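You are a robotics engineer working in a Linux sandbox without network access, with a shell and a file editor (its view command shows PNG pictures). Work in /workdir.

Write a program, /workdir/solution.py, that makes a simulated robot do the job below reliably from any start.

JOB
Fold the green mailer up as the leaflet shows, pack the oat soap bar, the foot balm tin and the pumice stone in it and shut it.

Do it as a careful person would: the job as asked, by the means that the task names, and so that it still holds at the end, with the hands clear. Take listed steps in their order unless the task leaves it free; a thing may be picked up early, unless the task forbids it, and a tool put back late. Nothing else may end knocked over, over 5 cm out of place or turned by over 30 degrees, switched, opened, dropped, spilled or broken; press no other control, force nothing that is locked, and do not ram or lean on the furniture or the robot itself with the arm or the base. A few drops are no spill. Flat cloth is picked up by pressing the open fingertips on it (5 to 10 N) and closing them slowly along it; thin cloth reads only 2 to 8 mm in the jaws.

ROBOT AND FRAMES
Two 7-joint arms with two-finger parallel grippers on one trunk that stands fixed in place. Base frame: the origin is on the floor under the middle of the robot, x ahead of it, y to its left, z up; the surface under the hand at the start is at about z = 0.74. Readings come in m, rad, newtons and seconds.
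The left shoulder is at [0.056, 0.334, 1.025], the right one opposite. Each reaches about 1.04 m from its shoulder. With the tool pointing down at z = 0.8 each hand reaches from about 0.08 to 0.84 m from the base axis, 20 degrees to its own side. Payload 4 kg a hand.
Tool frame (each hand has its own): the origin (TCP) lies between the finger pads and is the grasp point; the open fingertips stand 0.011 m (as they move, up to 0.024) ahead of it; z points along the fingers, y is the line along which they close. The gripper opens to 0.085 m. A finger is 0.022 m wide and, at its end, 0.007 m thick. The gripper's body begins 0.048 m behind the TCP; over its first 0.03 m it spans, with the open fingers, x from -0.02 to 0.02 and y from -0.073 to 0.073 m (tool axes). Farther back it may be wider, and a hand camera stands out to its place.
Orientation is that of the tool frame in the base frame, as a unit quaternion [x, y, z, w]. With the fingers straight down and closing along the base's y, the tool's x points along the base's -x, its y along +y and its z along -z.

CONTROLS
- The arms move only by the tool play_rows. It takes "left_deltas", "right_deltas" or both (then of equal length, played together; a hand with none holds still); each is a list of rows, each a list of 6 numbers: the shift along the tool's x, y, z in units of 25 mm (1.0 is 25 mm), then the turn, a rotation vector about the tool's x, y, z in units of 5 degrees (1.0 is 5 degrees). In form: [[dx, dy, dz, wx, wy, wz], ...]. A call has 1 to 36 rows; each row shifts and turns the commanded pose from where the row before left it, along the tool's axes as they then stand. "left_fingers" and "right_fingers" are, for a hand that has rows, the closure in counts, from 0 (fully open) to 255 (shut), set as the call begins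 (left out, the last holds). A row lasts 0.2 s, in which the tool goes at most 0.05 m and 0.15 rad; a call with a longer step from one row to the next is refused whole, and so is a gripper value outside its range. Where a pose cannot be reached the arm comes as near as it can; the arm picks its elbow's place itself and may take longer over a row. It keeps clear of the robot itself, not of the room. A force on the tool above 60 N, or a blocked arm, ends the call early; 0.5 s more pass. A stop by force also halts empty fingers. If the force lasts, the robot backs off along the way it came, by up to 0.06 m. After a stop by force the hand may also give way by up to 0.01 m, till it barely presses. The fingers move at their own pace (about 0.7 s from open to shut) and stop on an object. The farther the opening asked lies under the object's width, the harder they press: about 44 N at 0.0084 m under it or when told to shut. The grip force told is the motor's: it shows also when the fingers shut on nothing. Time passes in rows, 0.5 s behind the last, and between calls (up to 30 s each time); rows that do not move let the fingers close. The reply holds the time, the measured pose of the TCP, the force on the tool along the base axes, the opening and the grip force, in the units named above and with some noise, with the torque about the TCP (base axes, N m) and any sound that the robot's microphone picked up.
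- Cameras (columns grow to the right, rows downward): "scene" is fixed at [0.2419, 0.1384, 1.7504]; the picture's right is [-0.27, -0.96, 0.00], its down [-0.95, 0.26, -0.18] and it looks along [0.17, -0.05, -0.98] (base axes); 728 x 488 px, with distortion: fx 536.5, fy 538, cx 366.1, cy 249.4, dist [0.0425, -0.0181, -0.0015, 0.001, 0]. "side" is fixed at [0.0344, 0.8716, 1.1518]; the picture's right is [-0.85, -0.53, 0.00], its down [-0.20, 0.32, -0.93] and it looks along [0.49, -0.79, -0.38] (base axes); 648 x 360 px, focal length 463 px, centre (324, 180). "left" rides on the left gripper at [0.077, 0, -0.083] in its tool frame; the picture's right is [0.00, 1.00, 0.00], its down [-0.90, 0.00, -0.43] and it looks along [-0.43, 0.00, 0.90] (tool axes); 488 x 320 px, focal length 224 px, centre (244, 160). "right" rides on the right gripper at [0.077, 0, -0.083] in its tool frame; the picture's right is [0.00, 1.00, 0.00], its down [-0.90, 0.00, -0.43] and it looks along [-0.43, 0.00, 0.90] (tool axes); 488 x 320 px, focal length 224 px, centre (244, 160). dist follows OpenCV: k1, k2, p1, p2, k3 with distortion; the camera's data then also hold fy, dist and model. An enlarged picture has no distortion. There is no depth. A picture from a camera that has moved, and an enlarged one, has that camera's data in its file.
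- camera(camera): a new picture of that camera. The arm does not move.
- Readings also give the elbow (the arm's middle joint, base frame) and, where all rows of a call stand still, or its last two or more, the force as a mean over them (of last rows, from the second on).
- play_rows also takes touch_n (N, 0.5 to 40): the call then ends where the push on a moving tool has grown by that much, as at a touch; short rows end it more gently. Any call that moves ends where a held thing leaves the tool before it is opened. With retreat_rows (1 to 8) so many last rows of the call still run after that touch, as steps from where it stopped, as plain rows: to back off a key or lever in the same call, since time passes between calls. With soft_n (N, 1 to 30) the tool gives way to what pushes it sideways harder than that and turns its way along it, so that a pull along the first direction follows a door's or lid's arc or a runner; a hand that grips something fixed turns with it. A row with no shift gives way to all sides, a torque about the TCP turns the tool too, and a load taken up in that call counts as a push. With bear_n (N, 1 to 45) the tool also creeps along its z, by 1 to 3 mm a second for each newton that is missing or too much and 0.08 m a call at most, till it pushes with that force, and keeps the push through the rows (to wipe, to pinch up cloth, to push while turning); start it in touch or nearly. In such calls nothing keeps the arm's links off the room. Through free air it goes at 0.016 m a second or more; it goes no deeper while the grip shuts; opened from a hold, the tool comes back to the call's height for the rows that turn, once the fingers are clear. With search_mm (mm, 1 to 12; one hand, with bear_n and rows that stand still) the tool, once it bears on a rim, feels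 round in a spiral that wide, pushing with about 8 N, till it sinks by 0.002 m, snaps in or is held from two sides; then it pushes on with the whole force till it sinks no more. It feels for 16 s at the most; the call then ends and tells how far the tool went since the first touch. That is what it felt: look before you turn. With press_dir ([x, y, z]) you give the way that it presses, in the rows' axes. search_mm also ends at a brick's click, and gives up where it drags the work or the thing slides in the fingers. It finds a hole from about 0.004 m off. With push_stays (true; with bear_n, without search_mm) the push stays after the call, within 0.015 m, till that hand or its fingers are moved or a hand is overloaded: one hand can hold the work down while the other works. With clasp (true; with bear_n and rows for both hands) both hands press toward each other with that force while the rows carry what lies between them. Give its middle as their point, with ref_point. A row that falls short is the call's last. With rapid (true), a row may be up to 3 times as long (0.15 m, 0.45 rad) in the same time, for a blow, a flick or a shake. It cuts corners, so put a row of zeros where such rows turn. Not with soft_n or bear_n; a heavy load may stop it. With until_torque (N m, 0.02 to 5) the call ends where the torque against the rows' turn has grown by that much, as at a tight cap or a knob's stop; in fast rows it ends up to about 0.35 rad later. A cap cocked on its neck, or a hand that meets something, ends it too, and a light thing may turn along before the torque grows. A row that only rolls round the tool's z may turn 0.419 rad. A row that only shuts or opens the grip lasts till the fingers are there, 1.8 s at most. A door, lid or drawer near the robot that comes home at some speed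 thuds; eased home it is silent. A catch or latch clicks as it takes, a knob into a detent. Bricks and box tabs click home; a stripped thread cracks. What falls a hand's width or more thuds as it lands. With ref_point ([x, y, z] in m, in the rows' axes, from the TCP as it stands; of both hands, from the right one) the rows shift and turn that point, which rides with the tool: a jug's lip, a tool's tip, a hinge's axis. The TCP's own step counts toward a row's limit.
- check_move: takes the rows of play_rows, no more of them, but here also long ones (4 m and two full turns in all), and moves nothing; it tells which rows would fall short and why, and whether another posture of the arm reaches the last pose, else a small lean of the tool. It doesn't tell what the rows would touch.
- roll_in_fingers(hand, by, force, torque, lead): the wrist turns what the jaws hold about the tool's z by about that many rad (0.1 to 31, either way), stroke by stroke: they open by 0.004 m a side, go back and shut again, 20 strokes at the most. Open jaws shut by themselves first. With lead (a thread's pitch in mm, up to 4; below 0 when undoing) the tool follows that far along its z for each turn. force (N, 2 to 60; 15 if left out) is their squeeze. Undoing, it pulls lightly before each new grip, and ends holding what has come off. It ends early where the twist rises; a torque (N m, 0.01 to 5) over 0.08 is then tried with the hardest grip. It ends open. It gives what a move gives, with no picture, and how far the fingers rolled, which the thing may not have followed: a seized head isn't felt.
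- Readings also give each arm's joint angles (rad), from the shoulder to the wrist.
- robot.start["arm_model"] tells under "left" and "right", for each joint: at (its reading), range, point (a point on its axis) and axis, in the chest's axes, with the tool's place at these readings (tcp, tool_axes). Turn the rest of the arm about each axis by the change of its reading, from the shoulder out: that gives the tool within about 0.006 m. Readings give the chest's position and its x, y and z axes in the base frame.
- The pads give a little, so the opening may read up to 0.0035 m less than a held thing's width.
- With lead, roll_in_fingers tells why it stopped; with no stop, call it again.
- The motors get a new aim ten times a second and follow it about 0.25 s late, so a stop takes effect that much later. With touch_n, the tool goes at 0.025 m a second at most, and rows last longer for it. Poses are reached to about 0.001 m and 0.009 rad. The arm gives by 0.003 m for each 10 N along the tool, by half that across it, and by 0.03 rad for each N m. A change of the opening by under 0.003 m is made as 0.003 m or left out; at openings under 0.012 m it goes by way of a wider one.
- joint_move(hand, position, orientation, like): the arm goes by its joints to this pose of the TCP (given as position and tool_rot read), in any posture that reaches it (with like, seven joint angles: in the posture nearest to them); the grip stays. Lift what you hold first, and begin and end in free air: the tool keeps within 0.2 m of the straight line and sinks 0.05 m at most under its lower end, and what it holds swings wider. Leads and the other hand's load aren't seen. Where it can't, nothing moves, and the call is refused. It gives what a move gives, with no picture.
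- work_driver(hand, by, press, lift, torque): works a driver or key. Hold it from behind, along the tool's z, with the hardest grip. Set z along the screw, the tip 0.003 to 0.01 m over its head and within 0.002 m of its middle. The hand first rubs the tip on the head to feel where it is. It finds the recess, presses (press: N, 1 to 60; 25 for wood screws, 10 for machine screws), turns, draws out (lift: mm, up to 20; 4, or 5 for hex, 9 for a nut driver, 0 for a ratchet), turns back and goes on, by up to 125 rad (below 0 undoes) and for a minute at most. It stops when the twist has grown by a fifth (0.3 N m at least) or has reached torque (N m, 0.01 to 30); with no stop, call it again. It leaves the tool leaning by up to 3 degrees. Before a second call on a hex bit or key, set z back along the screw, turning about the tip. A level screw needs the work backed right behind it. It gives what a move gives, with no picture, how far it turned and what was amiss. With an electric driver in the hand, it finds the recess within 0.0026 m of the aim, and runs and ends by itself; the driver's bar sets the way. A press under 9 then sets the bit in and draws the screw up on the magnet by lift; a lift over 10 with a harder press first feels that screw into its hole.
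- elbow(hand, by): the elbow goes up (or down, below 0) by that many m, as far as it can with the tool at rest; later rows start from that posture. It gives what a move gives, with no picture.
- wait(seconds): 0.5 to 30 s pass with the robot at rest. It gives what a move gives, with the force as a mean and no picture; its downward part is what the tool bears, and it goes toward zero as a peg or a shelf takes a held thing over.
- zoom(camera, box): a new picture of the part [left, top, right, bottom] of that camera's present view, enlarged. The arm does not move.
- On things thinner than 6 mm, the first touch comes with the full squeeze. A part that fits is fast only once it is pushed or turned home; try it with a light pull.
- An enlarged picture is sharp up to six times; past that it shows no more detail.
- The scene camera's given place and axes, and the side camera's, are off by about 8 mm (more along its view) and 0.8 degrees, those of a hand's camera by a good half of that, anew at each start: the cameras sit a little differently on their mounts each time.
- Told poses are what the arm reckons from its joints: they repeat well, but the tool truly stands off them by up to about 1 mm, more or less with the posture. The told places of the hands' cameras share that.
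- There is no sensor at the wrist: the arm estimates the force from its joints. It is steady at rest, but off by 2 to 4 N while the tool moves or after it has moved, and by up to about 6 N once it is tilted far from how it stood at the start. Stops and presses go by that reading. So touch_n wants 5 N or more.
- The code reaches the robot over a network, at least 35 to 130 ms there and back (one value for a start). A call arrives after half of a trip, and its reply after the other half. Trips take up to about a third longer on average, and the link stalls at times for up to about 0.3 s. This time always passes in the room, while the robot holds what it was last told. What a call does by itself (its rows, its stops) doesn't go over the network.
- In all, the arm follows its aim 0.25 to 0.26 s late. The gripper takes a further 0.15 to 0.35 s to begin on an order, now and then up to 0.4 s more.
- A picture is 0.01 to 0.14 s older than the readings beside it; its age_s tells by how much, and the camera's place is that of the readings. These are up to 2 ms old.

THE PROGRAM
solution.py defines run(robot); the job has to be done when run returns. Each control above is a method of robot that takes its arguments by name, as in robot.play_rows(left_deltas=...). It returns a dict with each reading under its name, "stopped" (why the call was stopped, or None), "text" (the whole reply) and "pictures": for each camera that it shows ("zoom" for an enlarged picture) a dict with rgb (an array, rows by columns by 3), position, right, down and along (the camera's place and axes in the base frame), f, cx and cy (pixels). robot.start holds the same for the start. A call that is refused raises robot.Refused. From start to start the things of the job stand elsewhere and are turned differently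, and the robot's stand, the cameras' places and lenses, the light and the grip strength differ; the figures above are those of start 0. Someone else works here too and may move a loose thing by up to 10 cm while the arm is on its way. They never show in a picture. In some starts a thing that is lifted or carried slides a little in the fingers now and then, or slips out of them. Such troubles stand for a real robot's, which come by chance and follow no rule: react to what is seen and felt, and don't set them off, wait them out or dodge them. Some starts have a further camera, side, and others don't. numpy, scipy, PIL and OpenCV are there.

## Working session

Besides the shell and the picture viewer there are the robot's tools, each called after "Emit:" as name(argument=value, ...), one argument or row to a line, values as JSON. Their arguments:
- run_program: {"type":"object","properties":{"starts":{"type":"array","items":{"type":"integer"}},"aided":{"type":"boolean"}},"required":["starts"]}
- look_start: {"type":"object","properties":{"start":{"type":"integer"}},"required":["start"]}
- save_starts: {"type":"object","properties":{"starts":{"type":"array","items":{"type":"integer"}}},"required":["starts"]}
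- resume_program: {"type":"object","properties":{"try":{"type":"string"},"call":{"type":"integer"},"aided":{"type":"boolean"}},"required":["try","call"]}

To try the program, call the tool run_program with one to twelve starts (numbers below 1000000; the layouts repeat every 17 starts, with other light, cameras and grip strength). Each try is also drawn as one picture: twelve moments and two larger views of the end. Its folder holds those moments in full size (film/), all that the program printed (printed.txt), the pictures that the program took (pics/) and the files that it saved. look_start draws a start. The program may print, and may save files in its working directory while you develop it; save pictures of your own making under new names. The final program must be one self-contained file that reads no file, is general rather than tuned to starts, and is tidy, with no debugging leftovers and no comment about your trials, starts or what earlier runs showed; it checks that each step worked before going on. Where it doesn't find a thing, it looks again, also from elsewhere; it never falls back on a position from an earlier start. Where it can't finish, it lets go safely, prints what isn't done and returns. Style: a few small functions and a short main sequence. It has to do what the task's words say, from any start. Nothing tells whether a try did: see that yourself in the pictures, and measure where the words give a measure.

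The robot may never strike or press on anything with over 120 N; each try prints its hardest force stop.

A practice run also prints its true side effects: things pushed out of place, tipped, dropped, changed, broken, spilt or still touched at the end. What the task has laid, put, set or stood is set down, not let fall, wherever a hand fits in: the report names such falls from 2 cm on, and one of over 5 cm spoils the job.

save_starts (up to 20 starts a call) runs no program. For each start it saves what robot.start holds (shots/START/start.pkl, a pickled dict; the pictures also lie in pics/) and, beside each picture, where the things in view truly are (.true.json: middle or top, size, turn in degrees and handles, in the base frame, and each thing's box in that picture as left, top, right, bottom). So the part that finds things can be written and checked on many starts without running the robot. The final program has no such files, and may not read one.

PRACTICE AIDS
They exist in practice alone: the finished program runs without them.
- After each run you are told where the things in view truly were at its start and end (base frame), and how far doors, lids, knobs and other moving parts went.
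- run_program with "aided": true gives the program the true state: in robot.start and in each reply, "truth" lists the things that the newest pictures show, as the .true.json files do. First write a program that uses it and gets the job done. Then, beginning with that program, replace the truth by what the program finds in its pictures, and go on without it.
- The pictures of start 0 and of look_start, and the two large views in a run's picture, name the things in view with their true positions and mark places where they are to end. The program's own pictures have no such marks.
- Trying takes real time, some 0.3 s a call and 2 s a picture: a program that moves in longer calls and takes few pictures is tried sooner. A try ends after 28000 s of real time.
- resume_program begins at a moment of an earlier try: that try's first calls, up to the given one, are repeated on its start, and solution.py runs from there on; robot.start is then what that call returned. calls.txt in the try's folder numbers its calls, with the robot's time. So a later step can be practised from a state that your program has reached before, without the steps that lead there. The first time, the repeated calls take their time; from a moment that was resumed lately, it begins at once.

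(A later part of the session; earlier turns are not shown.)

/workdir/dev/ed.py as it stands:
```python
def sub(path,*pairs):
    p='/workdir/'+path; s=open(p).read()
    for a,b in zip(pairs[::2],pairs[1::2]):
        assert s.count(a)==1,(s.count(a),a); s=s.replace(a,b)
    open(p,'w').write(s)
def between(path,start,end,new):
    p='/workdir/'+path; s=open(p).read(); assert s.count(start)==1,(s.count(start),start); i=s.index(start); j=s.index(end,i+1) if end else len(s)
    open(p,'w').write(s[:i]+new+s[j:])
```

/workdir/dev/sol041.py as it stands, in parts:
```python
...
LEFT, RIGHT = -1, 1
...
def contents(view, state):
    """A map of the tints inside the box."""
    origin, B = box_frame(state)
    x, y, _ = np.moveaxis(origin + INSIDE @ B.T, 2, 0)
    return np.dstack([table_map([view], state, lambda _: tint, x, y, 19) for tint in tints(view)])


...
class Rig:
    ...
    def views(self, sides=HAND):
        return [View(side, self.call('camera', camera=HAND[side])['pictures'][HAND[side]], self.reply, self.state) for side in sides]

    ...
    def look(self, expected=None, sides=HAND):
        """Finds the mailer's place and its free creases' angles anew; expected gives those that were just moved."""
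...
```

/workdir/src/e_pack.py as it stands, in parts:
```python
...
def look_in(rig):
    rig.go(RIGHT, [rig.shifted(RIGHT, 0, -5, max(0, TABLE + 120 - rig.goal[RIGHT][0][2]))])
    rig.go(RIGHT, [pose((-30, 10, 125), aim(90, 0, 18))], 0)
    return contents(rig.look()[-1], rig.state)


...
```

```bash
cd /workdir && cat src/a_model.py src/b_see.py
```

```text
"""Fold a roll-end mailer, pack three things in it and shut it.

Lengths are in mm and angles in degrees. The box frame lies on the table under the middle of the
mailer's floor: x runs to the right wall, y towards the lid, z up. Sides are -1 (left) and +1 (right).
"""
import re
from collections import defaultdict, namedtuple

import cv2
import numpy as np
from scipy.spatial.transform import Rotation

LEFT, RIGHT = -1, 1
HAND = {LEFT: 'left', RIGHT: 'right'}
TABLE = 740.0
DOWN = np.diag([-1.0, 1.0, -1.0])
TIP = np.array([0, 0, 24.2])


class Failed(Exception):
    """A step did not work; the message tells what is left undone."""


# ---------------------------------------------------------------- geometry

def sin(a):
    return np.sin(np.radians(a))


def cos(a):
    return np.cos(np.radians(a))


def rot(axis, angle):
    c, s = cos(angle), sin(angle)
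    return np.array({'x': [[1, 0, 0], [0, c, -s], [0, s, c]],
                     'y': [[c, 0, s], [0, 1, 0], [-s, 0, c]],
                     'z': [[c, -s, 0], [s, c, 0], [0, 0, 1]]}[axis])


def aim(spin, front=0, right=0):
    """Fingers down and spun about the vertical, the wrist then leaning to the front and to the right."""
    return rot('x', front) @ rot('y', right) @ rot('z', spin) @ DOWN


def reach(gap):
    """How far the fingertips stand ahead of the TCP at this opening."""
    return np.sqrt(57.5 ** 2 - (gap / 2 - 5.5) ** 2) - 33


def mirrored(half):
    return half + [(-x, y) for x, y in half[::-1]]


def panels():
    """Each panel of the blank: (parent, axis of its crease, the crease's offset, outline when flat)."""
    notch = [(11 * sin(a), -112 + 11 * cos(a)) for a in (15, 45, 70, 90)]
    corner = [(50.3 + 22 * cos(a), 246.5 + 22 * sin(a)) for a in (0, 22, 45, 68, 90)]
    table = {'floor': (None, 'x', 0, mirrored([(88.3, -54.1), (88.3, 54.1)])),
             'front': ('floor', 'x', -54.1, mirrored(notch + [(85, -112), (85, -54.1)])),
             'back': ('floor', 'x', 54.1, mirrored([(85, 54.1), (85, 112)])),
             'lid': ('back', 'x', 112, mirrored([(77.2, 112), (77.2, 216.8)])),
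             'tuck': ('lid', 'x', 216.8, mirrored([(72.3, 216.8)] + corner))}
    ear = [(85, 57), (131, 57), (134.5, 61), (134.5, 94), (110, 108.5), (85, 110)]
    wing = [(77.2, 114), (86, 116), (97, 122), (110, 136), (125.5, 158), (125.5, 192.5), (77.2, 210)]
    inner = [(153, 51), (208.8, 48.3), (208.8, 38), (210.3, 37), (210.3, 20), (208.8, 19)]
    for s in HAND:
        for name, parent, outline in (
                ('front ear', 'front', [(x, -y) for x, y in ear]), ('back ear', 'back', ear), ('wing', 'lid', wing),
                ('outer', 'floor', [(88.3, -55.3), (146.2, -55.3), (146.2, 55.3), (88.3, 55.3)]),
                ('top', ('outer', s), [(146.2, -51.3), (153, -51.3), (153, 51.3), (146.2, 51.3)]),
                ('inner', ('top', s), inner + [(x, -y) for x, y in inner[::-1]])):
            table[name, s] = (parent, 'y', s * outline[0][0], [(s * x, y) for x, y in outline])
    return table


def rim_samples(spacing=7):
    """Places along every edge of the panels: the edge's two corners and the share of the way between them."""
    samples, first = [], 0
    for *_, outline in PANELS.values():
        for i in range(len(outline)):
            j = (i + 1) % len(outline)
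            count = int(round(np.linalg.norm(np.subtract(outline[i], outline[j])) / spacing))
            samples += [(first + i, first + j, [(k + 0.5) / count]) for k in range(count)]
        first += len(outline)
    return map(np.array, zip(*samples))


PANELS = panels()
RIM_FROM, RIM_TO, RIM_SHARE = rim_samples()


def box_frame(state):
    return np.array([state['x'], state['y'], TABLE]), rot('z', state['yaw'])


def slabs(state):
    """The mid-plane outline and the normal of each panel in the base frame, for a state that holds the
    mailer's x, y and yaw and the angle of each crease."""
    frames, found = {None: box_frame(state)}, []
    for name, (parent, axis, offset, outline) in PANELS.items():
        origin, R = frames[parent]
        pivot = np.array([0, offset, 1.5] if axis == 'x' else [offset, 0, 1.5])
        fold = rot(axis, state[name] * np.sign(offset) * (1 if axis == 'x' else -1))
        origin, R = frames[name] = origin + R @ (pivot - fold @ pivot), R @ fold
        found.append((np.array(outline) @ R[:, :2].T + origin + 1.5 * R[:, 2], R[:, 2]))
    return found


def gripper_hulls(gap):
    """Corner points of convex pieces that enclose a gripper, in its tool frame."""
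    def block(x0, x1, y0, y1, z0, z1):
        return [(x, y, z) for x in (x0, x1) for y in (y0, y1) for z in (z0, z1)]
    y, z = gap / 2, reach(gap)
    joint = block(-18, 18, y, y + 32, z - 54, z - 37)
    finger = [block(-11, 11, y, y + 13, z - 40, z), joint + block(-18, 18, 6, 66, -88, -68)]
    body = [block(-62, 40, -42, 42, -135, -85) + block(-20, 20, -35, 35, -70, -63), block(-45, 45, -45, 45, -330, -135)]
    return [np.array(h) * (1, s, 1) for h in finger for s in (-1, 1)] + [np.array(h) for h in body]


# ---------------------------------------------------------------- seeing the mailer

class View:
    """One picture of a hand camera, white-balanced, with the share of green card in each pixel and with
    the grippers masked out. The state's entries (side, 0..5) correct the camera's given place and axes."""

    def __init__(self, side, picture, reply, state):
        self.side, self.f, self.centre = side, picture['f'], np.array([picture['cx'], picture['cy']]) - 0.5
        self.place = 1000 * np.array(picture['position'])
        self.axes = np.array([picture['right'], picture['down'], picture['along']]).T
        self.rgb = np.asarray(picture['rgb'], np.float32)
        self.size = np.array(self.rgb.shape[1::-1])
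        self.free = self.unhidden(reply, state)
        if ('white', side) not in state:
            state['white', side] = self.table_colour(state)
        self.rgb /= state['white', side]
        self.green = self.card_share()

    def camera(self, state):
        error = np.array([state[self.side, i] for i in range(6)])
        return self.place + self.axes @ error[:3], self.axes @ Rotation.from_rotvec(np.radians(error[3:])).as_matrix()

    def pixels(self, seen):
        return self.centre + self.f * seen[..., :2] / np.maximum(seen[..., 2:], 1e-3)

    def paint(self, shapes, scale=1.0, convex=False):
        """A mask of polygons given in the camera's frame."""
        mask = np.zeros((self.size[::-1] * scale).astype(int), np.uint8)
        for shape in shapes:
            ahead = in_front(shape, convex)
            if len(ahead) > 2:
                corners = np.int32(np.round(16 * ((self.pixels(ahead) + 0.5) * scale - 0.5)))
                cv2.fillPoly(mask, [cv2.convexHull(corners) if convex else corners], 255, shift=4)
        return mask

    def unhidden(self, reply, state):
        place, axes = self.camera(state)
        hulls = []
        for side, hand in HAND.items():
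            p, R = measured(reply, side)
            pieces = gripper_hulls(1000 * reply[hand + '_finger_gap'])
            hulls += [(h @ R.T + p - place) @ axes for h in (pieces[:4] if side == self.side else pieces)]
        margin = 9 if state[self.side, 0] else 31
        return cv2.dilate(self.paint(hulls, convex=True), np.ones((margin, margin), np.uint8)) == 0

    def table_colour(self, state):
        """The tint of the bare table: the commonest among the bright pixels that are not green."""
        colours = self.rgb[self.free] + 1
        colours = colours[(colours[:, 1] < 1.2 * colours[:, 0]) & (colours.max(1) < 253)]
        colours = colours[colours[:, 1] > np.percentile(colours[:, 1], 50)]
        return np.median(colours / colours[:, 1:2], axis=0)

    def card_share(self):
        r, g, b = cv2.split(cv2.GaussianBlur(self.rgb, (0, 0), 0.6))
        excess = g - (r + b) / 2
        pure = np.minimum(excess / (g + 6) / 0.22, (g - r) / (g + 6) / 0.22)
        near = np.ones((5, 5), np.uint8)
        edge = excess / np.maximum(cv2.dilate(excess, near), 1) * (cv2.dilate(pure, near) > 1)
        inside = cv2.erode(np.clip(2 * pure - 1, 0, 1), np.ones((3, 3), np.uint8))
        return np.maximum(np.clip(2 * edge - 0.5, 0, 1), inside)

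    def faces(self, state, parts):
        """Each panel's near face in the camera's frame."""
        place, axes = self.camera(state)
        return [(p + 1.5 * n * np.sign((place - p[0]) @ n) - place) @ axes for p, n in parts]

    def rim(self, state, parts):
        """Points along all panels' edges in the camera's frame, and a step along the edge at each."""
        corners = np.vstack(self.faces(state, parts))
        along = corners[RIM_TO] - corners[RIM_FROM]
        return corners[RIM_FROM] + RIM_SHARE * along, along / np.linalg.norm(along, axis=1, keepdims=True)

    def edges(self, state, parts, width):
        """Which rim points lie on the silhouette, their outward normals, how far out the green ends there
        (up to width pixels) and how far that can be trusted."""
        points, along = self.rim(state, parts)
        at = self.pixels(points)
        normal = (self.pixels(points + along) - at) @ [[0, 1], [-1, 0]]
        stretch = np.linalg.norm(normal, axis=1) + 1e-9
        normal /= stretch[:, None]
        across = np.float32(at[:, None] + np.arange(0.5 - width, width)[:, None] * normal[:, None])
        sample = lambda image: cv2.remap(np.float32(image), across, None, cv2.INTER_LINEAR)
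        model = sample(self.paint(self.faces(state, parts)) / 255)
        step = model[:, :width].mean(1) - model[:, width:].mean(1)
        near = model[:, width - 3] - model[:, width + 2]
        used = (abs(step) > 0.9 - 1 / width) & (abs(near) > 0.9) & (sample(self.free).min(1) > 0.99) & (points[:, 2] > 25)
        facing = np.vstack([np.tile(n, (len(p), 1)) for p, n in parts])[RIM_FROM] @ self.axes
        used &= abs(np.sum(facing * points, 1)) > 0.12 * np.linalg.norm(points, axis=1)
        offset = sample(self.green).sum(1) - width
        doubt = np.hypot(width / 4, 0.8 * self.f / points[:, 2].clip(1))
        return used, (normal * np.sign(step)[:, None])[used], offset[used], doubt[used]

    def from_above(self, image, state, x, y, z=0.0):
        """The image's values at these base-frame places, z over the table; 0 outside the picture."""
        place, axes = self.camera(state)
        uv = self.pixels((np.dstack([x, y, np.full(x.shape, TABLE + z)]) - place) @ axes)
        return cv2.remap(np.float32(image), np.float32(uv), None, cv2.INTER_LINEAR)


def measured(reply, side):
    hand = HAND[side]
    return 1000 * np.array(reply[hand + '_position']), Rotation.from_quat(reply[hand + '_tool_rot']).as_matrix()


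def in_front(points, convex, near=8.0):
    """The part of a polygon, or of a convex body, that lies in front of the camera."""
    if points[:, 2].min() > near:
        return points
    kept = []
    for i, a in enumerate(points):
        if a[2] > near:
            kept.append(a)
        for b in points[:i] if convex else [points[(i + 1) % len(points)]]:
            if (a[2] > near) != (b[2] > near):
                kept.append(a + (b - a) * (near - a[2]) / (b[2] - a[2]))
    return np.array(kept)


def fit(views, state, spread, widths=(24, 24, 12, 12, 6, 6, 3, 3)):
    """Fits the entries of the state that spread names, each held near its old value by its spread.
    Returns the new state and the share of the silhouette that runs along an edge of the green."""
    keys, sigma = list(spread), np.array(list(spread.values()), float)
    start, state = np.array([state[k] for k in keys]), state.copy()
    for width in widths:
        parts = slabs(state)
        edges = [view.edges(state, parts, width) for view in views]
        offset, doubt = (np.concatenate([e[i] for e in edges]) for i in (2, 3))

        def outward(changed):
            moved = defaultdict(float, {**state, **changed})
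            parts = slabs(moved)
            return np.concatenate([np.sum(v.pixels(v.rim(moved, parts)[0][used]) * normal, 1)
                                   for v, (used, normal, _, _) in zip(views, edges)])

        here, now = outward({}), np.array([state[k] for k in keys])
        slopes = np.array([(outward({k: state[k] + 0.01}) - here) / 0.01 for k in keys])
        move = np.zeros(len(keys))
        for _ in range(4):
            weight = 1 / (doubt ** 2 + 2 * (offset - move @ slopes) ** 2)
            move = np.linalg.solve(slopes * weight @ slopes.T + np.diag(sigma ** -2),
                                   slopes * weight @ offset + (start - now) / sigma ** 2)
        state.update(zip(keys, now + move))
    return state, np.sum(abs(offset) < 0.8 * width) / max(len(offset), 15)


def clash(views, state):
    """How many pixels differ between the model's silhouette and the green that is seen."""
    parts = slabs(state)
    return sum(np.sum((abs(v.paint(v.faces(state, parts), 0.25) / 255 - v.green[2::4, 2::4]) > 0.5) & v.free[2::4, 2::4])
               for v in views)


def likely_places(views, state, count=4):
    """The shifted and turned states near this one that suit the pictures best."""
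    shifts = range(-125, 126, 25)
    states = [defaultdict(float, {**state, 'x': state['x'] + x, 'y': state['y'] + y, 'yaw': state['yaw'] + turn})
              for x in shifts for y in shifts for turn in (-30, -15, 0, 15, 30)]
    return [state] + sorted(states, key=lambda s: clash(views, s))[:count]


# ---------------------------------------------------------------- seeing the table and the things

GRID = 4.0
GRID_X, GRID_Y = np.meshgrid(np.arange(100, 1000, GRID), np.arange(-500, 800, GRID), indexing='ij')


def table_map(views, state, image_of, x=GRID_X, y=GRID_Y, z=0.0):
    """The mean over the views of an image of theirs, laid onto a level grid; nan where none shows it."""
    total = sum(v.from_above(image_of(v) * v.free, state, x, y, z) for v in views)
    weight = sum(v.from_above(v.free, state, x, y, z) for v in views)
    return np.where(weight > 0.5, total / np.maximum(weight, 0.5), np.nan)


def best_match(votes, x, y, stencil_of, yaws, handicap=0):
    """The score, x, y and yaw at which a turned stencil gathers the most votes."""
    found = []
    for yaw in yaws:
        score = cv2.filter2D(np.float32(np.nan_to_num(votes)), -1, np.float32(stencil_of(yaw)), borderType=cv2.BORDER_CONSTANT) - handicap
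        at = np.unravel_index(score.argmax(), score.shape)
        found.append((score[at], x[at], y[at], yaw))
    return max(found)


def slab_stencil(length, width, corner, inner, outer, pitch, yaw):
    """Gives the mean within a rounded rectangle, to a depth of inner, less the mean of a band round it."""
    half = int((np.hypot(length, width) / 2 + outer) / pitch)
    x, y = pitch * np.mgrid[-half:half + 1, -half:half + 1]
    u = abs(x * cos(yaw) + y * sin(yaw)) - length / 2 + corner
    v = abs(y * cos(yaw) - x * sin(yaw)) - width / 2 + corner
    distance = np.hypot(u.clip(0), v.clip(0)) + np.maximum(u, v).clip(None, 0) - corner
    within = lambda d: np.clip((d - distance) / pitch + 0.5, 0, 1)
    inside, outside = within(0) - within(-inner), within(outer) - within(0)
    return inside / inside.sum() - outside / outside.sum()


def find_blank(views, state):
    """The flat blank's x, y and yaw, by a search of the whole table."""
    def stencil(yaw, half=75):
        mask = np.zeros((2 * half + 1,) * 2, np.float32)
        for points, _ in slabs(defaultdict(float, yaw=yaw)):
            cv2.fillPoly(mask, [np.int32(np.round(points[:, 1::-1] / GRID + half))], 1)
        return mask
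    votes = table_map(views, state, lambda v: v.green) - 0.5
    return dict(zip(('x', 'y', 'yaw'), best_match(votes, GRID_X, GRID_Y, stencil, range(-270, 90, 5))[1:]))


def cells(points):
    """The row and column of the table's grid for base-frame points."""
    index = np.round((np.asarray(points)[..., :2] - (GRID_X[0, 0], GRID_Y[0, 0])) / GRID)
    return np.int32(np.clip(index, 0, np.array(GRID_X.shape) - 1))


def distance_to(polygons):
    mask = np.ones(GRID_X.shape, np.uint8)
    for polygon in polygons:
        cv2.fillPoly(mask, [cells(polygon)[:, ::-1].copy()], 0)
    return cv2.distanceTransform(mask, cv2.DIST_L2, 5) * GRID


def tints(view):
    """The logarithms of red over green and of green over blue."""
    r, g, b = cv2.split(np.log(cv2.GaussianBlur(view.rgb, (0, 0), 0.8) + 8))
    return r - g, g - b


class Table:
    """The table's near edge, the tray, and how much room there is round the tray and the leaflet."""

    def __init__(self, views, state):
        warm = table_map(views, state, lambda v: sum(tints(v)))
        light = table_map(views, state, lambda v: np.log(v.rgb[..., 1] + 10))
        bare = distance_to([points for points, _ in slabs(state)]) > 8
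        near = bare & (abs(GRID_Y - state['y']) < 450)
        rise = lambda image, most: np.nan_to_num(np.roll(image, -2, 0) - np.roll(image, 2, 0)).clip(-most, most)
        onto_table = (rise(light, 0.5) - 2 * rise(warm, 0.25)) * near * (GRID_X < state['x'])
        self.edge = GRID_X[onto_table.sum(1).argmax(), 0]
        ridge = cv2.morphologyEx(np.float32(np.nan_to_num(warm)).clip(0), cv2.MORPH_TOPHAT, np.ones((7, 7)))
        cream = (warm.clip(0, 0.15) + 2 * ridge.clip(0, 0.1)) * bare * (GRID_X > self.edge + 4)
        tin = cv2.morphologyEx(np.uint8(table_map(views, state, purple, z=25) > 0.4), cv2.MORPH_OPEN, np.ones((4, 4)))
        to_tin = cv2.distanceTransform(1 - tin, cv2.DIST_L2, 5) * GRID
        rim = lambda yaw: slab_stencil(250, 150, 12, 10, 12, GRID, yaw)
        score, x, y, yaw = best_match(cream, GRID_X, GRID_Y, rim, range(0, 180, 3), np.clip((to_tin - 70) / 2000, 0, 0.07))
        self.tray = np.array([x, y]) if score > 0.05 else None
        self.to_tray = distance_to([cv2.boxPoints(((x, y), (250, 150), yaw))])
        drawn = (table_map(views, state, lambda v: v.green) > 0.2) & near & (GRID_X > state['x'] + 100)
        drawn = cv2.morphologyEx(np.uint8(drawn), cv2.MORPH_OPEN, np.ones((3, 3), np.uint8)) > 0
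        leaflet = [cv2.convexHull(np.float32(np.c_[GRID_X[drawn], GRID_Y[drawn]]))[:, 0]] if drawn.any() else []
        self.clearance = np.minimum(self.to_tray, distance_to(leaflet) - 40)

    def room(self, outline, x, y, yaw):
        """The least distance from the tray and the leaflet of box-frame points, for arrays of x and y."""
        places = np.stack([x, y], -1)[..., None, :] + outline @ rot('z', yaw)[:2, :2].T
        index = cells(places)
        return self.clearance[index[..., 0], index[..., 1]].min(-1)


def purple(view):
    return np.clip(-tints(view)[1] / 0.2, 0, 1)


def brown(view):
    red, yellow = tints(view)
    return np.clip((red + yellow - 0.2) / 0.25, 0, 1) * (red > 0.08) * (yellow > 0.08)


def stony(view):
    red, yellow = tints(view)
    pink = np.clip((1.5 * red - yellow) / 0.06, -0.3, 1.3) * (red > 0)
    return pink * (1 - np.clip(3 * purple(view), 0, 1)) * np.clip((0.4 - red - yellow) / 0.1, 0, 1)


# The patch is where a thing shows its telling colour (length, width, corner radius), at these depths below its top.
# The side is that of the wall beside which it is packed; grip is how far down the fingers take it.
Thing = namedtuple('Thing', 'name width height colour patch depths side grip')
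THINGS = (Thing('oat soap bar', 44, 23, brown, (69, 18, 1), (0,), RIGHT, 17),
          Thing('pumice stone', 40, 22, stony, (73, 39, 8), (3, 18), LEFT, 17),
          Thing('foot balm tin', 48, 21, purple, (48, 48, 24), (0, 5), 0, 10))
INSIDE = np.dstack(np.meshgrid(np.arange(-78, 79, 2), np.arange(-50, 51, 2), [0]))


def find_thing(thing, views, state, around, radius, floor):
    """The x, y and yaw of a thing that lies so high over the table near that place, or None."""
    yaws = range(0, 180, 6) if thing.side else [0]
    for pitch in 3.0, 1.0:
        steps = np.arange(-radius, radius + 1, pitch)
        x, y = np.meshgrid(around[0] + steps, around[1] + steps, indexing='ij')
        votes = np.min([table_map(views, state, thing.colour, x, y, floor + thing.height - d) for d in thing.depths], axis=0)
        if thing.colour is not stony:
            votes = cv2.morphologyEx(np.float32(np.nan_to_num(votes)), cv2.MORPH_CLOSE, np.ones((int(9 / pitch),) * 2))
        score, *around, yaw = best_match(votes, x, y, lambda a: slab_stencil(*thing.patch, 30, 9, pitch, a), yaws)
        radius, yaws = 60, yaw + np.arange(-6, 7) if thing.side else yaws
    return np.array([*around, yaw]) if score > 0.48 else None


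def contents(view, state):
    """A map of the tints inside the box."""
    origin, B = box_frame(state)
    x, y, _ = np.moveaxis(origin + INSIDE @ B.T, 2, 0)
    return np.dstack([table_map([view], state, lambda _: tint, x, y, 19) for tint in tints(view)])


def newcomer(before, after):
    """The box-frame x and y of what is new in the second map of the box's contents, or None."""
    changed = np.uint8(np.linalg.norm(np.nan_to_num(after - before), axis=2) > 0.16)
    changed = cv2.morphologyEx(changed, cv2.MORPH_OPEN, np.ones((6, 6))) > 0
    return INSIDE[changed].mean(0)[:2] if changed.sum() > 120 else None
```

```bash
cd /workdir && cat dev/mk.py && cat dev/x1.py && cat dev/lq.sh && cat dev/sum.py && ls runs 2>/dev/null | tail -5; ls
```

```text
"""mk.py final | dev [END] | resume RUNDIR BEGIN [END] | exp RUNDIR CALL FILE [BEGIN END]"""
import sys,glob,pickle,base64,zlib,numpy as np
from scipy.spatial.transform import Rotation as Rot
src=''.join(open(f).read() for f in sorted(glob.glob('/workdir/src/*.py'))); a=sys.argv[1:]
if a[0]!='final':
    first,res,begin,end,extra=0,None,'survey','shut_lid',''
    if a[0]=='dev' and len(a)>1: end=a[1]
    if a[0] in('resume','exp'):
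        d=glob.glob(f'/workdir/runs/{a[1]}*')[0]; D=pickle.load(open(d+'/dump.pkl','rb')); M=D['marks']
        if a[0]=='resume': begin=a[2]; m=M.get(begin) or M['end']; end=a[3] if len(a)>3 else end
        else:
            n=int(a[2]); m=dict(max((m for m in M.values() if m['n']<=n),key=lambda m:m['n']))
            if 'snaps' in D: m.update(D['snaps'][n])
            else:
                G=m['goal']=dict(m['goal'])
                for c,name,k,r,_ in D['calls']:
                    for s,h in (-1,'left'),(1,'right'):
                        if m['n']<c<=n:
                            if name=='joint_move' and k['hand']==h: G[s]=(np.array(k['position'])*1000,Rot.from_quat(k['orientation']).as_matrix())
                            for x in k.get(h+'_deltas',[]): x=np.array(x); p,R=G[s]; G[s]=(p+R@x[:3]*25,R@Rot.from_rotvec(np.radians(x[3:]*5)).as_matrix())
                for l in D['looks']:
                    if m['n']<l[0]<=n: m['state']=l[4]; m['springy']=l[1][1]|set(l[2] or ())
            m['n']=n; extra='\n'+open(a[3]).read(); begin='experiment'
            extra+=f'\nSTEPS=(experiment,)+STEPS[[s.__name__ for s in STEPS].index({a[4] if len(a)>4 else "survey"!r}):]\n'; end=a[5] if len(a)>5 else 'experiment'
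        first=m['n']; res=base64.b64encode(zlib.compress(pickle.dumps(m))).decode(); print(d.split('/')[-1],'call',first)
    src+=open('/workdir/dev/layer.py').read()+extra+f'\nFIRST,RESUME,BEGIN,END={first},{res!r},{begin!r},{end!r}\n'
open('/workdir/solution.py','w').write(src); compile(src,'solution.py','exec')
def experiment(rig):
    rig.settle({'lid': 8.5, 'tuck': 1})
#!/bin/bash
# lq.sh RUN FROM TO: terse log between two patterns
sed -n "/$2/,/${3:-^ZZZ}/p" /workdir/runs/$1/log.txt | grep -v ELBOW | sed -E 's/ [a-z_]+:([0-9]+) / /; s/^\[([0-9]+)\] [0-9]+s/\1/; s/ \| box/ |/; s/ (L|R)(fe|be|i|o|t)=[0-9]+//g; s/ (back|front)=(8[89]|9[01])//g' | cut -c1-${W:-150}
import sys,glob,re
for d in sorted(sum((glob.glob(f'/workdir/runs/{a}*') for a in sys.argv[1:]),[])):
    try: L=open(d+'/log.txt').read().split('\n')
    except Exception: continue
    o=[];step=None;notes=[]
    for l in L:
        if l.startswith('=='): step=[l[3:],0,0]; o.append(step)
        elif l.startswith('['):
            n=l[1:l.index(']')]
            if 'ELBOW' not in l: step[1]+=1
            for f in re.findall(r'F\[(.*?)\]',l): step[2]=max(step[2],sum(int(x)**2 for x in f.split(','))**.5)
        elif 'LOOK' in l:
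            m=re.search(r'LOOK\[(\d+)\] (?:err (\S+),(\S+),(\S+) )?q(\S+) (\S+)s',l)
            e=[abs(float(x or 0)) for x in m.groups()[1:4]]
            if max(e[:2])>3 or e[2]>1.6 or float(m[5])<.65 or float(m[6])>1: notes.append(m[0][4:])
        elif 'FIND' in l:
            m=re.search(r'FIND\[(\d+)\] (\w+).*?(\[.*?\]|None)(?: true (\[.*?\]) (\S+) tilt(\d+))?',l)
            if m[3]=='None': notes.append(f'[{m[1]}]{m[2]}:None')
            elif m[4]:
                a,b=([float(x) for x in k[1:-1].split()] for k in(m[3],m[4])); t=(a[2]-float(m[5])+90)%180-90 if m[2]!='foot' else 0
                if max(abs(a[0]-b[0]),abs(a[1]-b[1]))>2.5 or abs(t)>3: notes.append(f'[{m[1]}]{m[2]}:{a[0]-b[0]:.0f},{a[1]-b[1]:.0f},{t:.0f}')
        elif l.startswith('    >') and 'click' not in l: notes.append(f'[{n}]'+('reach' if 'reach' in l else 'left-tool' if 'left the tool' in l else l[6:60]))
    print(d.split('/')[-1],' '.join(f"{''.join(w[0] for w in s.split('_')) if '_' in s else s[:4]}{c}/{f:.0f}" for s,c,f in o),'|',[l for l in L if l][-1][:100]); print('    ','; '.join(notes))
042_start105
043_start103
044_start103
045_start103
046_start105
dev
pics
runs
shots
solution.py
src
start0
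```

```bash
cd /workdir && cat dev/layer.py && python3 - <<'E'
import sys; sys.path.insert(0,'dev')
from ed import *
help(sub)
E
```

```text
# ================= dev layer (not part of the final program)
import pickle, base64, zlib, sys, time, traceback
np.set_printoptions(precision=1, suppress=True, linewidth=200)
NAMES = {'front wall': 'front', 'back wall': 'back', 'lid': 'lid', 'tuck flap': 'tuck'}
for _s, _h in HAND.items():
    NAMES.update({f'{_h} {a}': (b, _s) for a, b in (('front ear', 'front ear'), ('back ear', 'back ear'), ('outer wall', 'outer'), ('wall top', 'top'), ('inner wall', 'inner'), ('lid wing', 'wing'))})
def short(k): return k if isinstance(k, str) else 'LR'[k[1] > 0] + {'front ear': 'fe', 'back ear': 'be', 'outer': 'o', 'top': 't', 'inner': 'i', 'wing': 'w'}[k[0]]
class Spy:
    def __init__(s, robot):
        s.robot, s.start, s.Refused = robot, robot.start, robot.Refused
        s.n, s.out, s.looks, s.marks, s.pics, s.T, s.fresh, s.calls = FIRST, [], [], {}, [], {}, {}, []
        s.snaps = {}; s.rig = None; s.note(robot.start)
    def snap(s): s.snaps[s.n] = dict(goal=dict(s.rig.goal), state=dict(s.rig.state), springy=set(s.rig.springy))
    def note(s, r):
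        s.fresh = {t['name'].replace('green mailer ', ''): t for t in r.get('truth') or []}; s.T.update(s.fresh)
    def angles(s): return ' '.join(f"{short(NAMES[n])}={t['now']:.0f}" for n, t in sorted(s.fresh.items()) if n in NAMES and abs(t['now']) > .9)
    def box(s):
        t = s.fresh.get('green mailer')
        return f"box {t['centre'][0]*1000:.0f},{t['centre'][1]*1000:.0f},{t['yaw']:.0f}" + (f" TILT{t['tilt']}" if t['tilt'] > 1 else '') if t else ''
    def __getattr__(s, name):
        def call(**k):
            s.snap(); s.n += 1; r = getattr(s.robot, name)(**k); s.note(r)
            f = sys._getframe(1)
            while f.f_code.co_name in ('call', 'play', 'move', 'go', 'arrive', 'posture', '<listcomp>', 'views', 'look', '_look', 'set_elbow'): f = f.f_back
            where = f'{f.f_code.co_name}:{f.f_lineno}'
            if name == 'camera':
                p = r['pictures'][k['camera']]
                s.pics.append((s.n, k['camera'], {**p, 'rgb': cv2.imencode('.png', p['rgb'])[1].tobytes()}, {q: v for q, v in s.rig.reply.items() if q.startswith(('left_', 'right_'))}, dict(s.T), where, dict(s.rig.state)))
            else:
                o = f"[{s.n}] {r['t']:.0f}s {where}" + ' ELBOW' * (name == 'elbow')
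                for side, h in HAND.items():
                    if h + '_deltas' in k or k.get('hand') == h:
                        p, R = s.rig.local(*measured(r, side)); g = r[h + '_finger_gap'] * 1000
                        o += f" |{h[0]} {(p + R[:, 2] * reach(min(g, 85))).round().astype(int).tolist()} F{(box_frame(s.rig.state)[1].T @ r[h + '_force']).round().astype(int).tolist()} g{g:.0f}/{r[h + '_gripper_force']:.0f}"
                s.out.append(o.replace(', ', ',') + ' | ' + s.box() + ' ' + s.angles())
                s.calls.append((s.n, name, k, {q: v for q, v in r.items() if q.startswith(('left_', 'right_'))}, r.get('truth')))
                for l in r['text'].split('\n'):
                    if not l.startswith(('t:', 'left_', 'right_', 'chest', 'left joints allow', 'right joints allow', 'stops so far')): s.out.append('    > ' + l[:220])
            return r
        return call
_look, _fit, _find = Rig.look, fit, find_thing
SHARE = [0]
def fit(*a, **k):
    st, q = _fit(*a, **k); st['share'] = q; return st, q
def look(self, expected=None, sides=HAND):
    spy = self.robot; before = dict(self.state), set(self.springy); t0 = time.process_time()
    try: return _look(self, expected, sides)
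    finally:
        t = spy.T.get('green mailer'); st = self.state
        spy.looks.append((spy.n, before, expected, list(sides), dict(st)))
        e = ''
        if t:
            d = rot('z', -st['yaw'])[:2, :2] @ (np.array([st['x'], st['y']]) - np.array(t['centre'][:2]) * 1000)
            e = f"err {d[0]:.1f},{d[1]:.1f},{st['yaw'] - t['yaw']:.1f} "
        truth = {NAMES[n]: v['now'] for n, v in spy.T.items() if n in NAMES}
        spy.out.append(f"   LOOK[{spy.n}] {e}q{st['share']:.2f} {time.process_time() - t0:.1f}s " + ' '.join(sorted(f"{short(k)}={st[k]:.0f}/{truth.get(k, -1):.0f}" for k in self.springy)))
Rig.look = look
_new = newcomer
def newcomer(before, after):
    f = _new(before, after); b = SPY.T.get('green mailer'); o = ''
    for th in THINGS:
        t = SPY.T.get(th.name)
        if t and b:
            c = rot('z', -b['yaw']) @ (1000 * np.array(t['centre']) - (1000 * b['centre'][0], 1000 * b['centre'][1], 740))
            if abs(c[0]) < 220: o += f" {th.name[:4]}{c.round().astype(int).tolist()}y{(t['yaw'] - b['yaw']) % 180:.0f}t{t['tilt']}"
    SPY.out.append(f"   NEW[{SPY.n}] {f}{o}"); return f
def find_thing(thing, views, state, around, radius, floor):
    name = thing.name; f = _find(thing, views, state, around, radius, floor); t = SPY.T.get(name)
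    SPY.out.append(f"   FIND[{SPY.n}] {name} {f} " + (f"true {np.array(t['centre']) * 1000} {t['yaw']} tilt{t['tilt']}" if t else '')); return f
def run(robot):
    global SPY
    spy = SPY = Spy(robot); rig = spy.rig = Rig(spy); names = [s.__name__ for s in STEPS]
    if RESUME:
        m = pickle.loads(zlib.decompress(base64.b64decode(RESUME)))
        rig.goal, rig.state, rig.springy = m['goal'], defaultdict(float, m['state']), m['springy']
        rig.clicks = 4
        if m['table']: rig.table = Table.__new__(Table); rig.table.__dict__.update(m['table'])
    result = 'DONE'
    try:
        for step in STEPS[names.index(BEGIN):names.index(END) + 1]:
            spy.marks[step.__name__] = dict(n=spy.n, goal=dict(rig.goal), state=dict(rig.state), springy=set(rig.springy), table=rig.table and dict(rig.table.__dict__))
            spy.out.append('== ' + step.__name__); step(rig)
        if END == 'shut_lid': rig.let_go()
        spy.marks['end'] = dict(n=spy.n, goal=dict(rig.goal), state=dict(rig.state), springy=set(rig.springy), table=rig.table and dict(rig.table.__dict__))
    except (Failed, robot.Refused) as problem: result = f'FAILED in {step.__name__} at call {spy.n}: {problem}'
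    except Exception: result = 'CRASH ' + traceback.format_exc()[-700:]
    print(result); spy.out.append(result)
    if 'dry' not in robot.start:
        spy.snap(); open('log.txt', 'w').write('\n'.join(spy.out) + '\n')
        pickle.dump(dict(looks=spy.looks, marks=spy.marks, pics=spy.pics, calls=spy.calls, snaps=spy.snaps), open('dump.pkl', 'wb'))
Help on function sub in module ed:

sub(path, *pairs)
```

```bash
cd /workdir && W=170 dev/lq.sh 046_start105 '== hold_lid' '== bend_tuck' | head -90
```

```text
== hold_lid
201 |l [-153,44,127] F[1,1,1] g50/0 | 520,209,-89 lid=9 tuck=1
   LOOK[204] err 1.1,0.4,-0.1 q0.98 0.2s 
205 |l [-63,43,127] F[-1,3,1] g50/0 |r [84,0,68] F[1,0,1] g0/17 | 520,209,-89 lid=9 tuck=1
206 |l [-61,44,126] F[1,2,0] g3/17 |r [84,0,63] F[0,1,3] g0/12 | 519,209,-89 lid=9 tuck=1
207 |l [-61,54,127] F[0,1,2] g3/17 | 520,209,-89 tuck=1
== pack
208 |r [84,-6,97] F[1,-1,2] g0/17 | 520,209,-89 tuck=1
209 |r [-30,10,125] F[2,-1,0] g0/16 | 520,209,-89 tuck=1
   LOOK[211] err 3.1,2.4,0.3 q0.70 0.2s 
212 |r [424,84,179] F[-2,0,-1] g85/0 | 520,209,-89 tuck=-1
   FIND[214] oat soap bar [ 542. -149.   60.] true [ 543. -148.  755.] -120.0 tilt0
215 |r [386,-8,115] F[-2,0,1] g85/0 | 520,209,-89 tuck=-1
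   FIND[216] oat soap bar [ 543. -148.   60.] true [ 543. -148.  755.] -120.0 tilt0
217 |r [353,13,53] F[-2,-2,1] g62/0 | 520,209,-89 tuck=-1
218 |r [353,13,13] F[-1,0,0] g62/0 | 520,209,-89 tuck=-1
219 |r [354,13,10] F[-1,0,0] g44/10 | 520,209,-89 tuck=-1
220 |r [355,13,45] F[-1,-2,0] g44/10 | 520,209,-89 tuck=-1
221 |r [155,-6,89] F[-1,-1,0] g43/11 | 520,209,-89 tuck=-1
222 |r [22,-2,89] F[1,0,-1] g43/11 | 520,209,-89 tuck=-1
223 |r [22,4,11] F[-1,-2,0] g44/11 | 520,209,-89 tuck=-1
224 |r [22,4,11] F[-1,-1,-2] g48/0 | 520,209,-89 tuck=-1
225 |r [22,-1,41] F[-1,-2,1] g48/0 | 520,209,-89 tuck=-1
226 |r [-14,4,35] F[0,0,1] g0/18 | 520,209,-89
227 |r [16,3,10] F[0,-1,0] g0/18 | 521,209,-89 tuck=-1
228 |r [8,3,60] F[0,-1,2] g0/18 | 521,209,-89 tuck=-1
229 |r [9,-1,97] F[0,0,0] g0/18 | 521,209,-89 tuck=-1
230 |r [-31,9,126] F[0,-2,0] g0/18 | 521,209,-89 tuck=-1
   LOOK[232] err 5.1,4.4,0.1 q0.61 0.1s 
   NEW[232] [53.7  9.7] oat [52, 8, 15]y90t0
233 |r [423,82,179] F[-1,0,-1] g85/0 | 521,209,-89
   FIND[234] pumice stone [ 677. -229.   60.] true [ 678. -226.  755.] -120.0 tilt0
235 |r [466,124,115] F[-3,-2,0] g85/0 | 521,209,-89
   FIND[236] pumice stone [ 677. -228.   59.] true [ 678. -226.  755.] -120.0 tilt0
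237 |r [435,143,52] F[0,1,-1] g58/0 | 521,209,-89
238 |r [435,143,12] F[-1,-2,0] g58/0 | 521,209,-89
239 |r [435,143,9] F[-1,-2,0] g40/21 | 521,209,-89
240 |r [436,144,44] F[-1,-2,0] g40/21 | 521,209,-89
241 |r [152,-7,88] F[0,-1,2] g40/21 | 521,209,-89
242 |r [-24,-1,89] F[-1,-2,-1] g40/21 | 521,209,-89
243 |r [-24,4,9] F[1,-2,0] g40/21 | 521,209,-89
244 |r [-24,4,9] F[1,-2,0] g44/0 | 521,209,-89
245 |r [-25,0,40] F[0,0,-1] g44/0 | 521,209,-89
246 |r [11,4,34] F[0,0,-2] g0/18 | 521,209,-89
247 |r [-15,3,10] F[0,0,2] g0/18 | 521,209,-89
248 |r [-8,3,61] F[0,-1,-1] g0/18 | 521,209,-89
249 |r [-8,-2,98] F[0,1,0] g0/18 | 521,209,-89
250 |r [-30,10,125] F[2,-1,-1] g0/18 | 521,209,-89
   LOOK[252] err 3.5,1.2,0.2 q0.70 0.1s 
   NEW[252] [-42.8   9.9] oat [54, 9, 15]y92t0 pumi[-45, 8, 14]y90t0
253 |r [424,85,180] F[-1,0,0] g85/0 | 521,209,-89
   FIND[254] foot balm tin [ 610. -190.    0.] true [ 610. -187.  754.] -120.0 tilt0
255 |r [437,78,111] F[0,-1,0] g85/0 | 521,209,-89
   FIND[256] foot balm tin [ 610. -189.    0.] true [ 610. -187.  754.] -120.0 tilt0
257 |r [396,79,60] F[-2,1,-1] g66/0 | 521,209,-89
258 |r [395,79,19] F[0,-1,1] g66/0 | 521,209,-89
259 |r [395,79,15] F[0,-1,2] g48/21 | 521,209,-89
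260 |r [397,79,50] F[-2,-2,-2] g48/21 | 521,209,-89
261 |r [155,-24,95] F[-1,0,-1] g48/20 | 521,208,-89
262 |r [1,-14,95] F[-2,-1,0] g48/21 | 521,208,-88 tuck=-2
263 |r [1,-14,15] F[0,-2,0] g48/20 | 523,208,-88 Lw=-1
264 |r [1,-14,15] F[-1,-3,-3] g51/0 | 523,208,-88 Lw=-1
265 |r [0,-17,95] F[-1,0,0] g52/0 | 521,208,-88 tuck=-1
266 |r [1,-23,100] F[-1,1,0] g52/0 | 521,208,-88 tuck=-1
267 |r [-30,10,125] F[0,-1,1] g0/17 | 521,208,-89 tuck=-1
   LOOK[269] err 3.7,2.8,0.7 q0.72 1.9s 
   NEW[269] [  1.1 -16.8] oat [54, 7, 15]y93t0 pumi[-44, 5, 14]y92t0 foot[2, -17, 14]y147t0
== bend_tuck
```

```bash
cd /workdir && python3 - <<'E'
import sys; sys.path.insert(0,'dev')
from ed import *
sub('src/e_pack.py', ("    return contents(rig.look()[-1], rig.state)", "    return contents(rig.views([RIGHT])[0], rig.state)"))
E
grep -n "contents(rig" src/e_pack.py; python3 dev/mk.py exp 042_start105 200 dev/x1.py hold_lid shut_lid
```

```text
154:    return contents(rig.look()[-1], rig.state)
042_start105 call 200
```

Emit:
resume_program(
  try="042_start105",
  call=200,
  aided=true,
)

```text
start 105: the program ran to its end; ended at 469 s after 136 calls; force stops 0; side effects: none; picture: runs/047_start105/film.png
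truly, at the start (base frame, m): green mailer middle [0.559, 0.158, 0.741], turned -29.0 degrees; oat soap bar middle [0.543, -0.148, 0.755], turned -120.0 degrees; green mailer inside top [0.561, 0.161, 0.743], turned -29.0 degrees; foot balm tin middle [0.61, -0.187, 0.754], turned -120.0 degrees; pumice stone middle [0.678, -0.226, 0.755], turned -120.0 degrees; green mailer left outer wall middle [0.456, 0.215, 0.741], turned to -0.0 degrees (shut 90.0, open 0.0); green mailer front wall middle [0.519, 0.085, 0.741], turned to 0.0 degrees (shut 90.0, open 0.0); green mailer left front ear middle [0.425, 0.139, 0.741], turned to -0.0 degrees (shut 90.0, open 0.0); green mailer left wall top middle [0.428, 0.23, 0.741], turned to -0.0 degrees (shut 90.0, open 0.0); green mailer back wall middle [0.6, 0.231, 0.741], turned to -0.0 degrees (shut 90.0, open 0.0); green mailer left back ear middle [0.504, 0.282, 0.741], turned to 0.0 degrees (shut 90.0, open 0.0); green mailer left inner wall middle [0.4, 0.246, 0.741], turned to 0.0 degrees (shut 90.0, open 0.0); green mailer right outer wall middle [0.662, 0.101, 0.741], turned to -0.0 degrees (shut 90.0, open 0.0); green mailer left lid wing middle [0.553, 0.35, 0.741], turned to 0.0 degrees (shut 90.0, open 0.0); gift tray middle [0.61, -0.187, 0.746], turned -120.0 degrees; green mailer lid middle [0.639, 0.302, 0.741], turned to -0.0 degrees (shut 90.0, open 0.0)
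truly, at the end (base frame, m): green mailer middle [0.524, 0.223, 0.741], turned -84.0 degrees; oat soap bar middle [0.534, 0.17, 0.754], turned 6.0 degrees; foot balm tin middle [0.505, 0.222, 0.754], turned -116.0 degrees; pumice stone middle [0.518, 0.268, 0.754], turned 8.0 degrees; green mailer right wall top middle [0.533, 0.138, 0.8], turned to 80.7 degrees (shut 90.0, open 0.0); green mailer lid middle [0.525, 0.223, 0.799], turned to 89.4 degrees (shut 90.0, open 0.0); green mailer tuck flap middle [0.473, 0.217, 0.773], turned to 90.1 degrees (shut 90.0, open 0.0); green mailer front wall middle [0.47, 0.217, 0.77], turned to 89.2 degrees (shut 90.0, open 0.0); green mailer right lid wing middle [0.532, 0.146, 0.778], turned to 88.9 degrees (shut 90.0, open 0.0); green mailer right inner wall middle [0.533, 0.142, 0.772], turned to 98.5 degrees (shut 90.0, open 0.0); green mailer right outer wall middle [0.533, 0.135, 0.771], turned to 89.6 degrees (shut 90.0, open 0.0); green mailer left wall top middle [0.516, 0.307, 0.8], turned to 86.8 degrees (shut 90.0, open 0.0); green mailer left outer wall middle [0.515, 0.311, 0.771], turned to 89.5 degrees (shut 90.0, open 0.0); green mailer left inner wall middle [0.516, 0.304, 0.771], turned to 92.4 degrees (shut 90.0, open 0.0); green mailer left lid wing middle [0.516, 0.298, 0.778], turned to 92.0 degrees (shut 90.0, open 0.0); green mailer back wall middle [0.577, 0.228, 0.771], turned to 91.2 degrees (shut 90.0, open 0.0)
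truly, parts that move: green mailer left outer wall turns from 90 (shut) to 0 (open) degrees: -0 at the start, -0 to 89.5 on the way, 89.5 at the end; green mailer front wall turns from 90 (shut) to 0 (open) degrees: 0 at the start, 0 to 89.5 on the way, 89.2 at the end; green mailer left front ear turns from 90 (shut) to 0 (open) degrees: -0 at the start, -0 to 89.5 on the way, 89.5 at the end; green mailer left wall top turns from 90 (shut) to 0 (open) degrees: -0 at the start, -0 to 86.9 on the way, 86.8 at the end; green mailer back wall turns from 90 (shut) to 0 (open) degrees: -0 at the start, -0 to 91.3 on the way, 91.2 at the end; green mailer left back ear turns from 90 (shut) to 0 (open) degrees: 0 at the start, 0 to 0 on the way, 0 at the end; green mailer left inner wall turns from 90 (shut) to 0 (open) degrees: 0 at the start, 0 to 92.4 on the way, 92.4 at the end; green mailer right outer wall turns from 90 (shut) to 0 (open) degrees: -0 at the start, -0 to 89.6 on the way, 89.6 at the end
DONE
```

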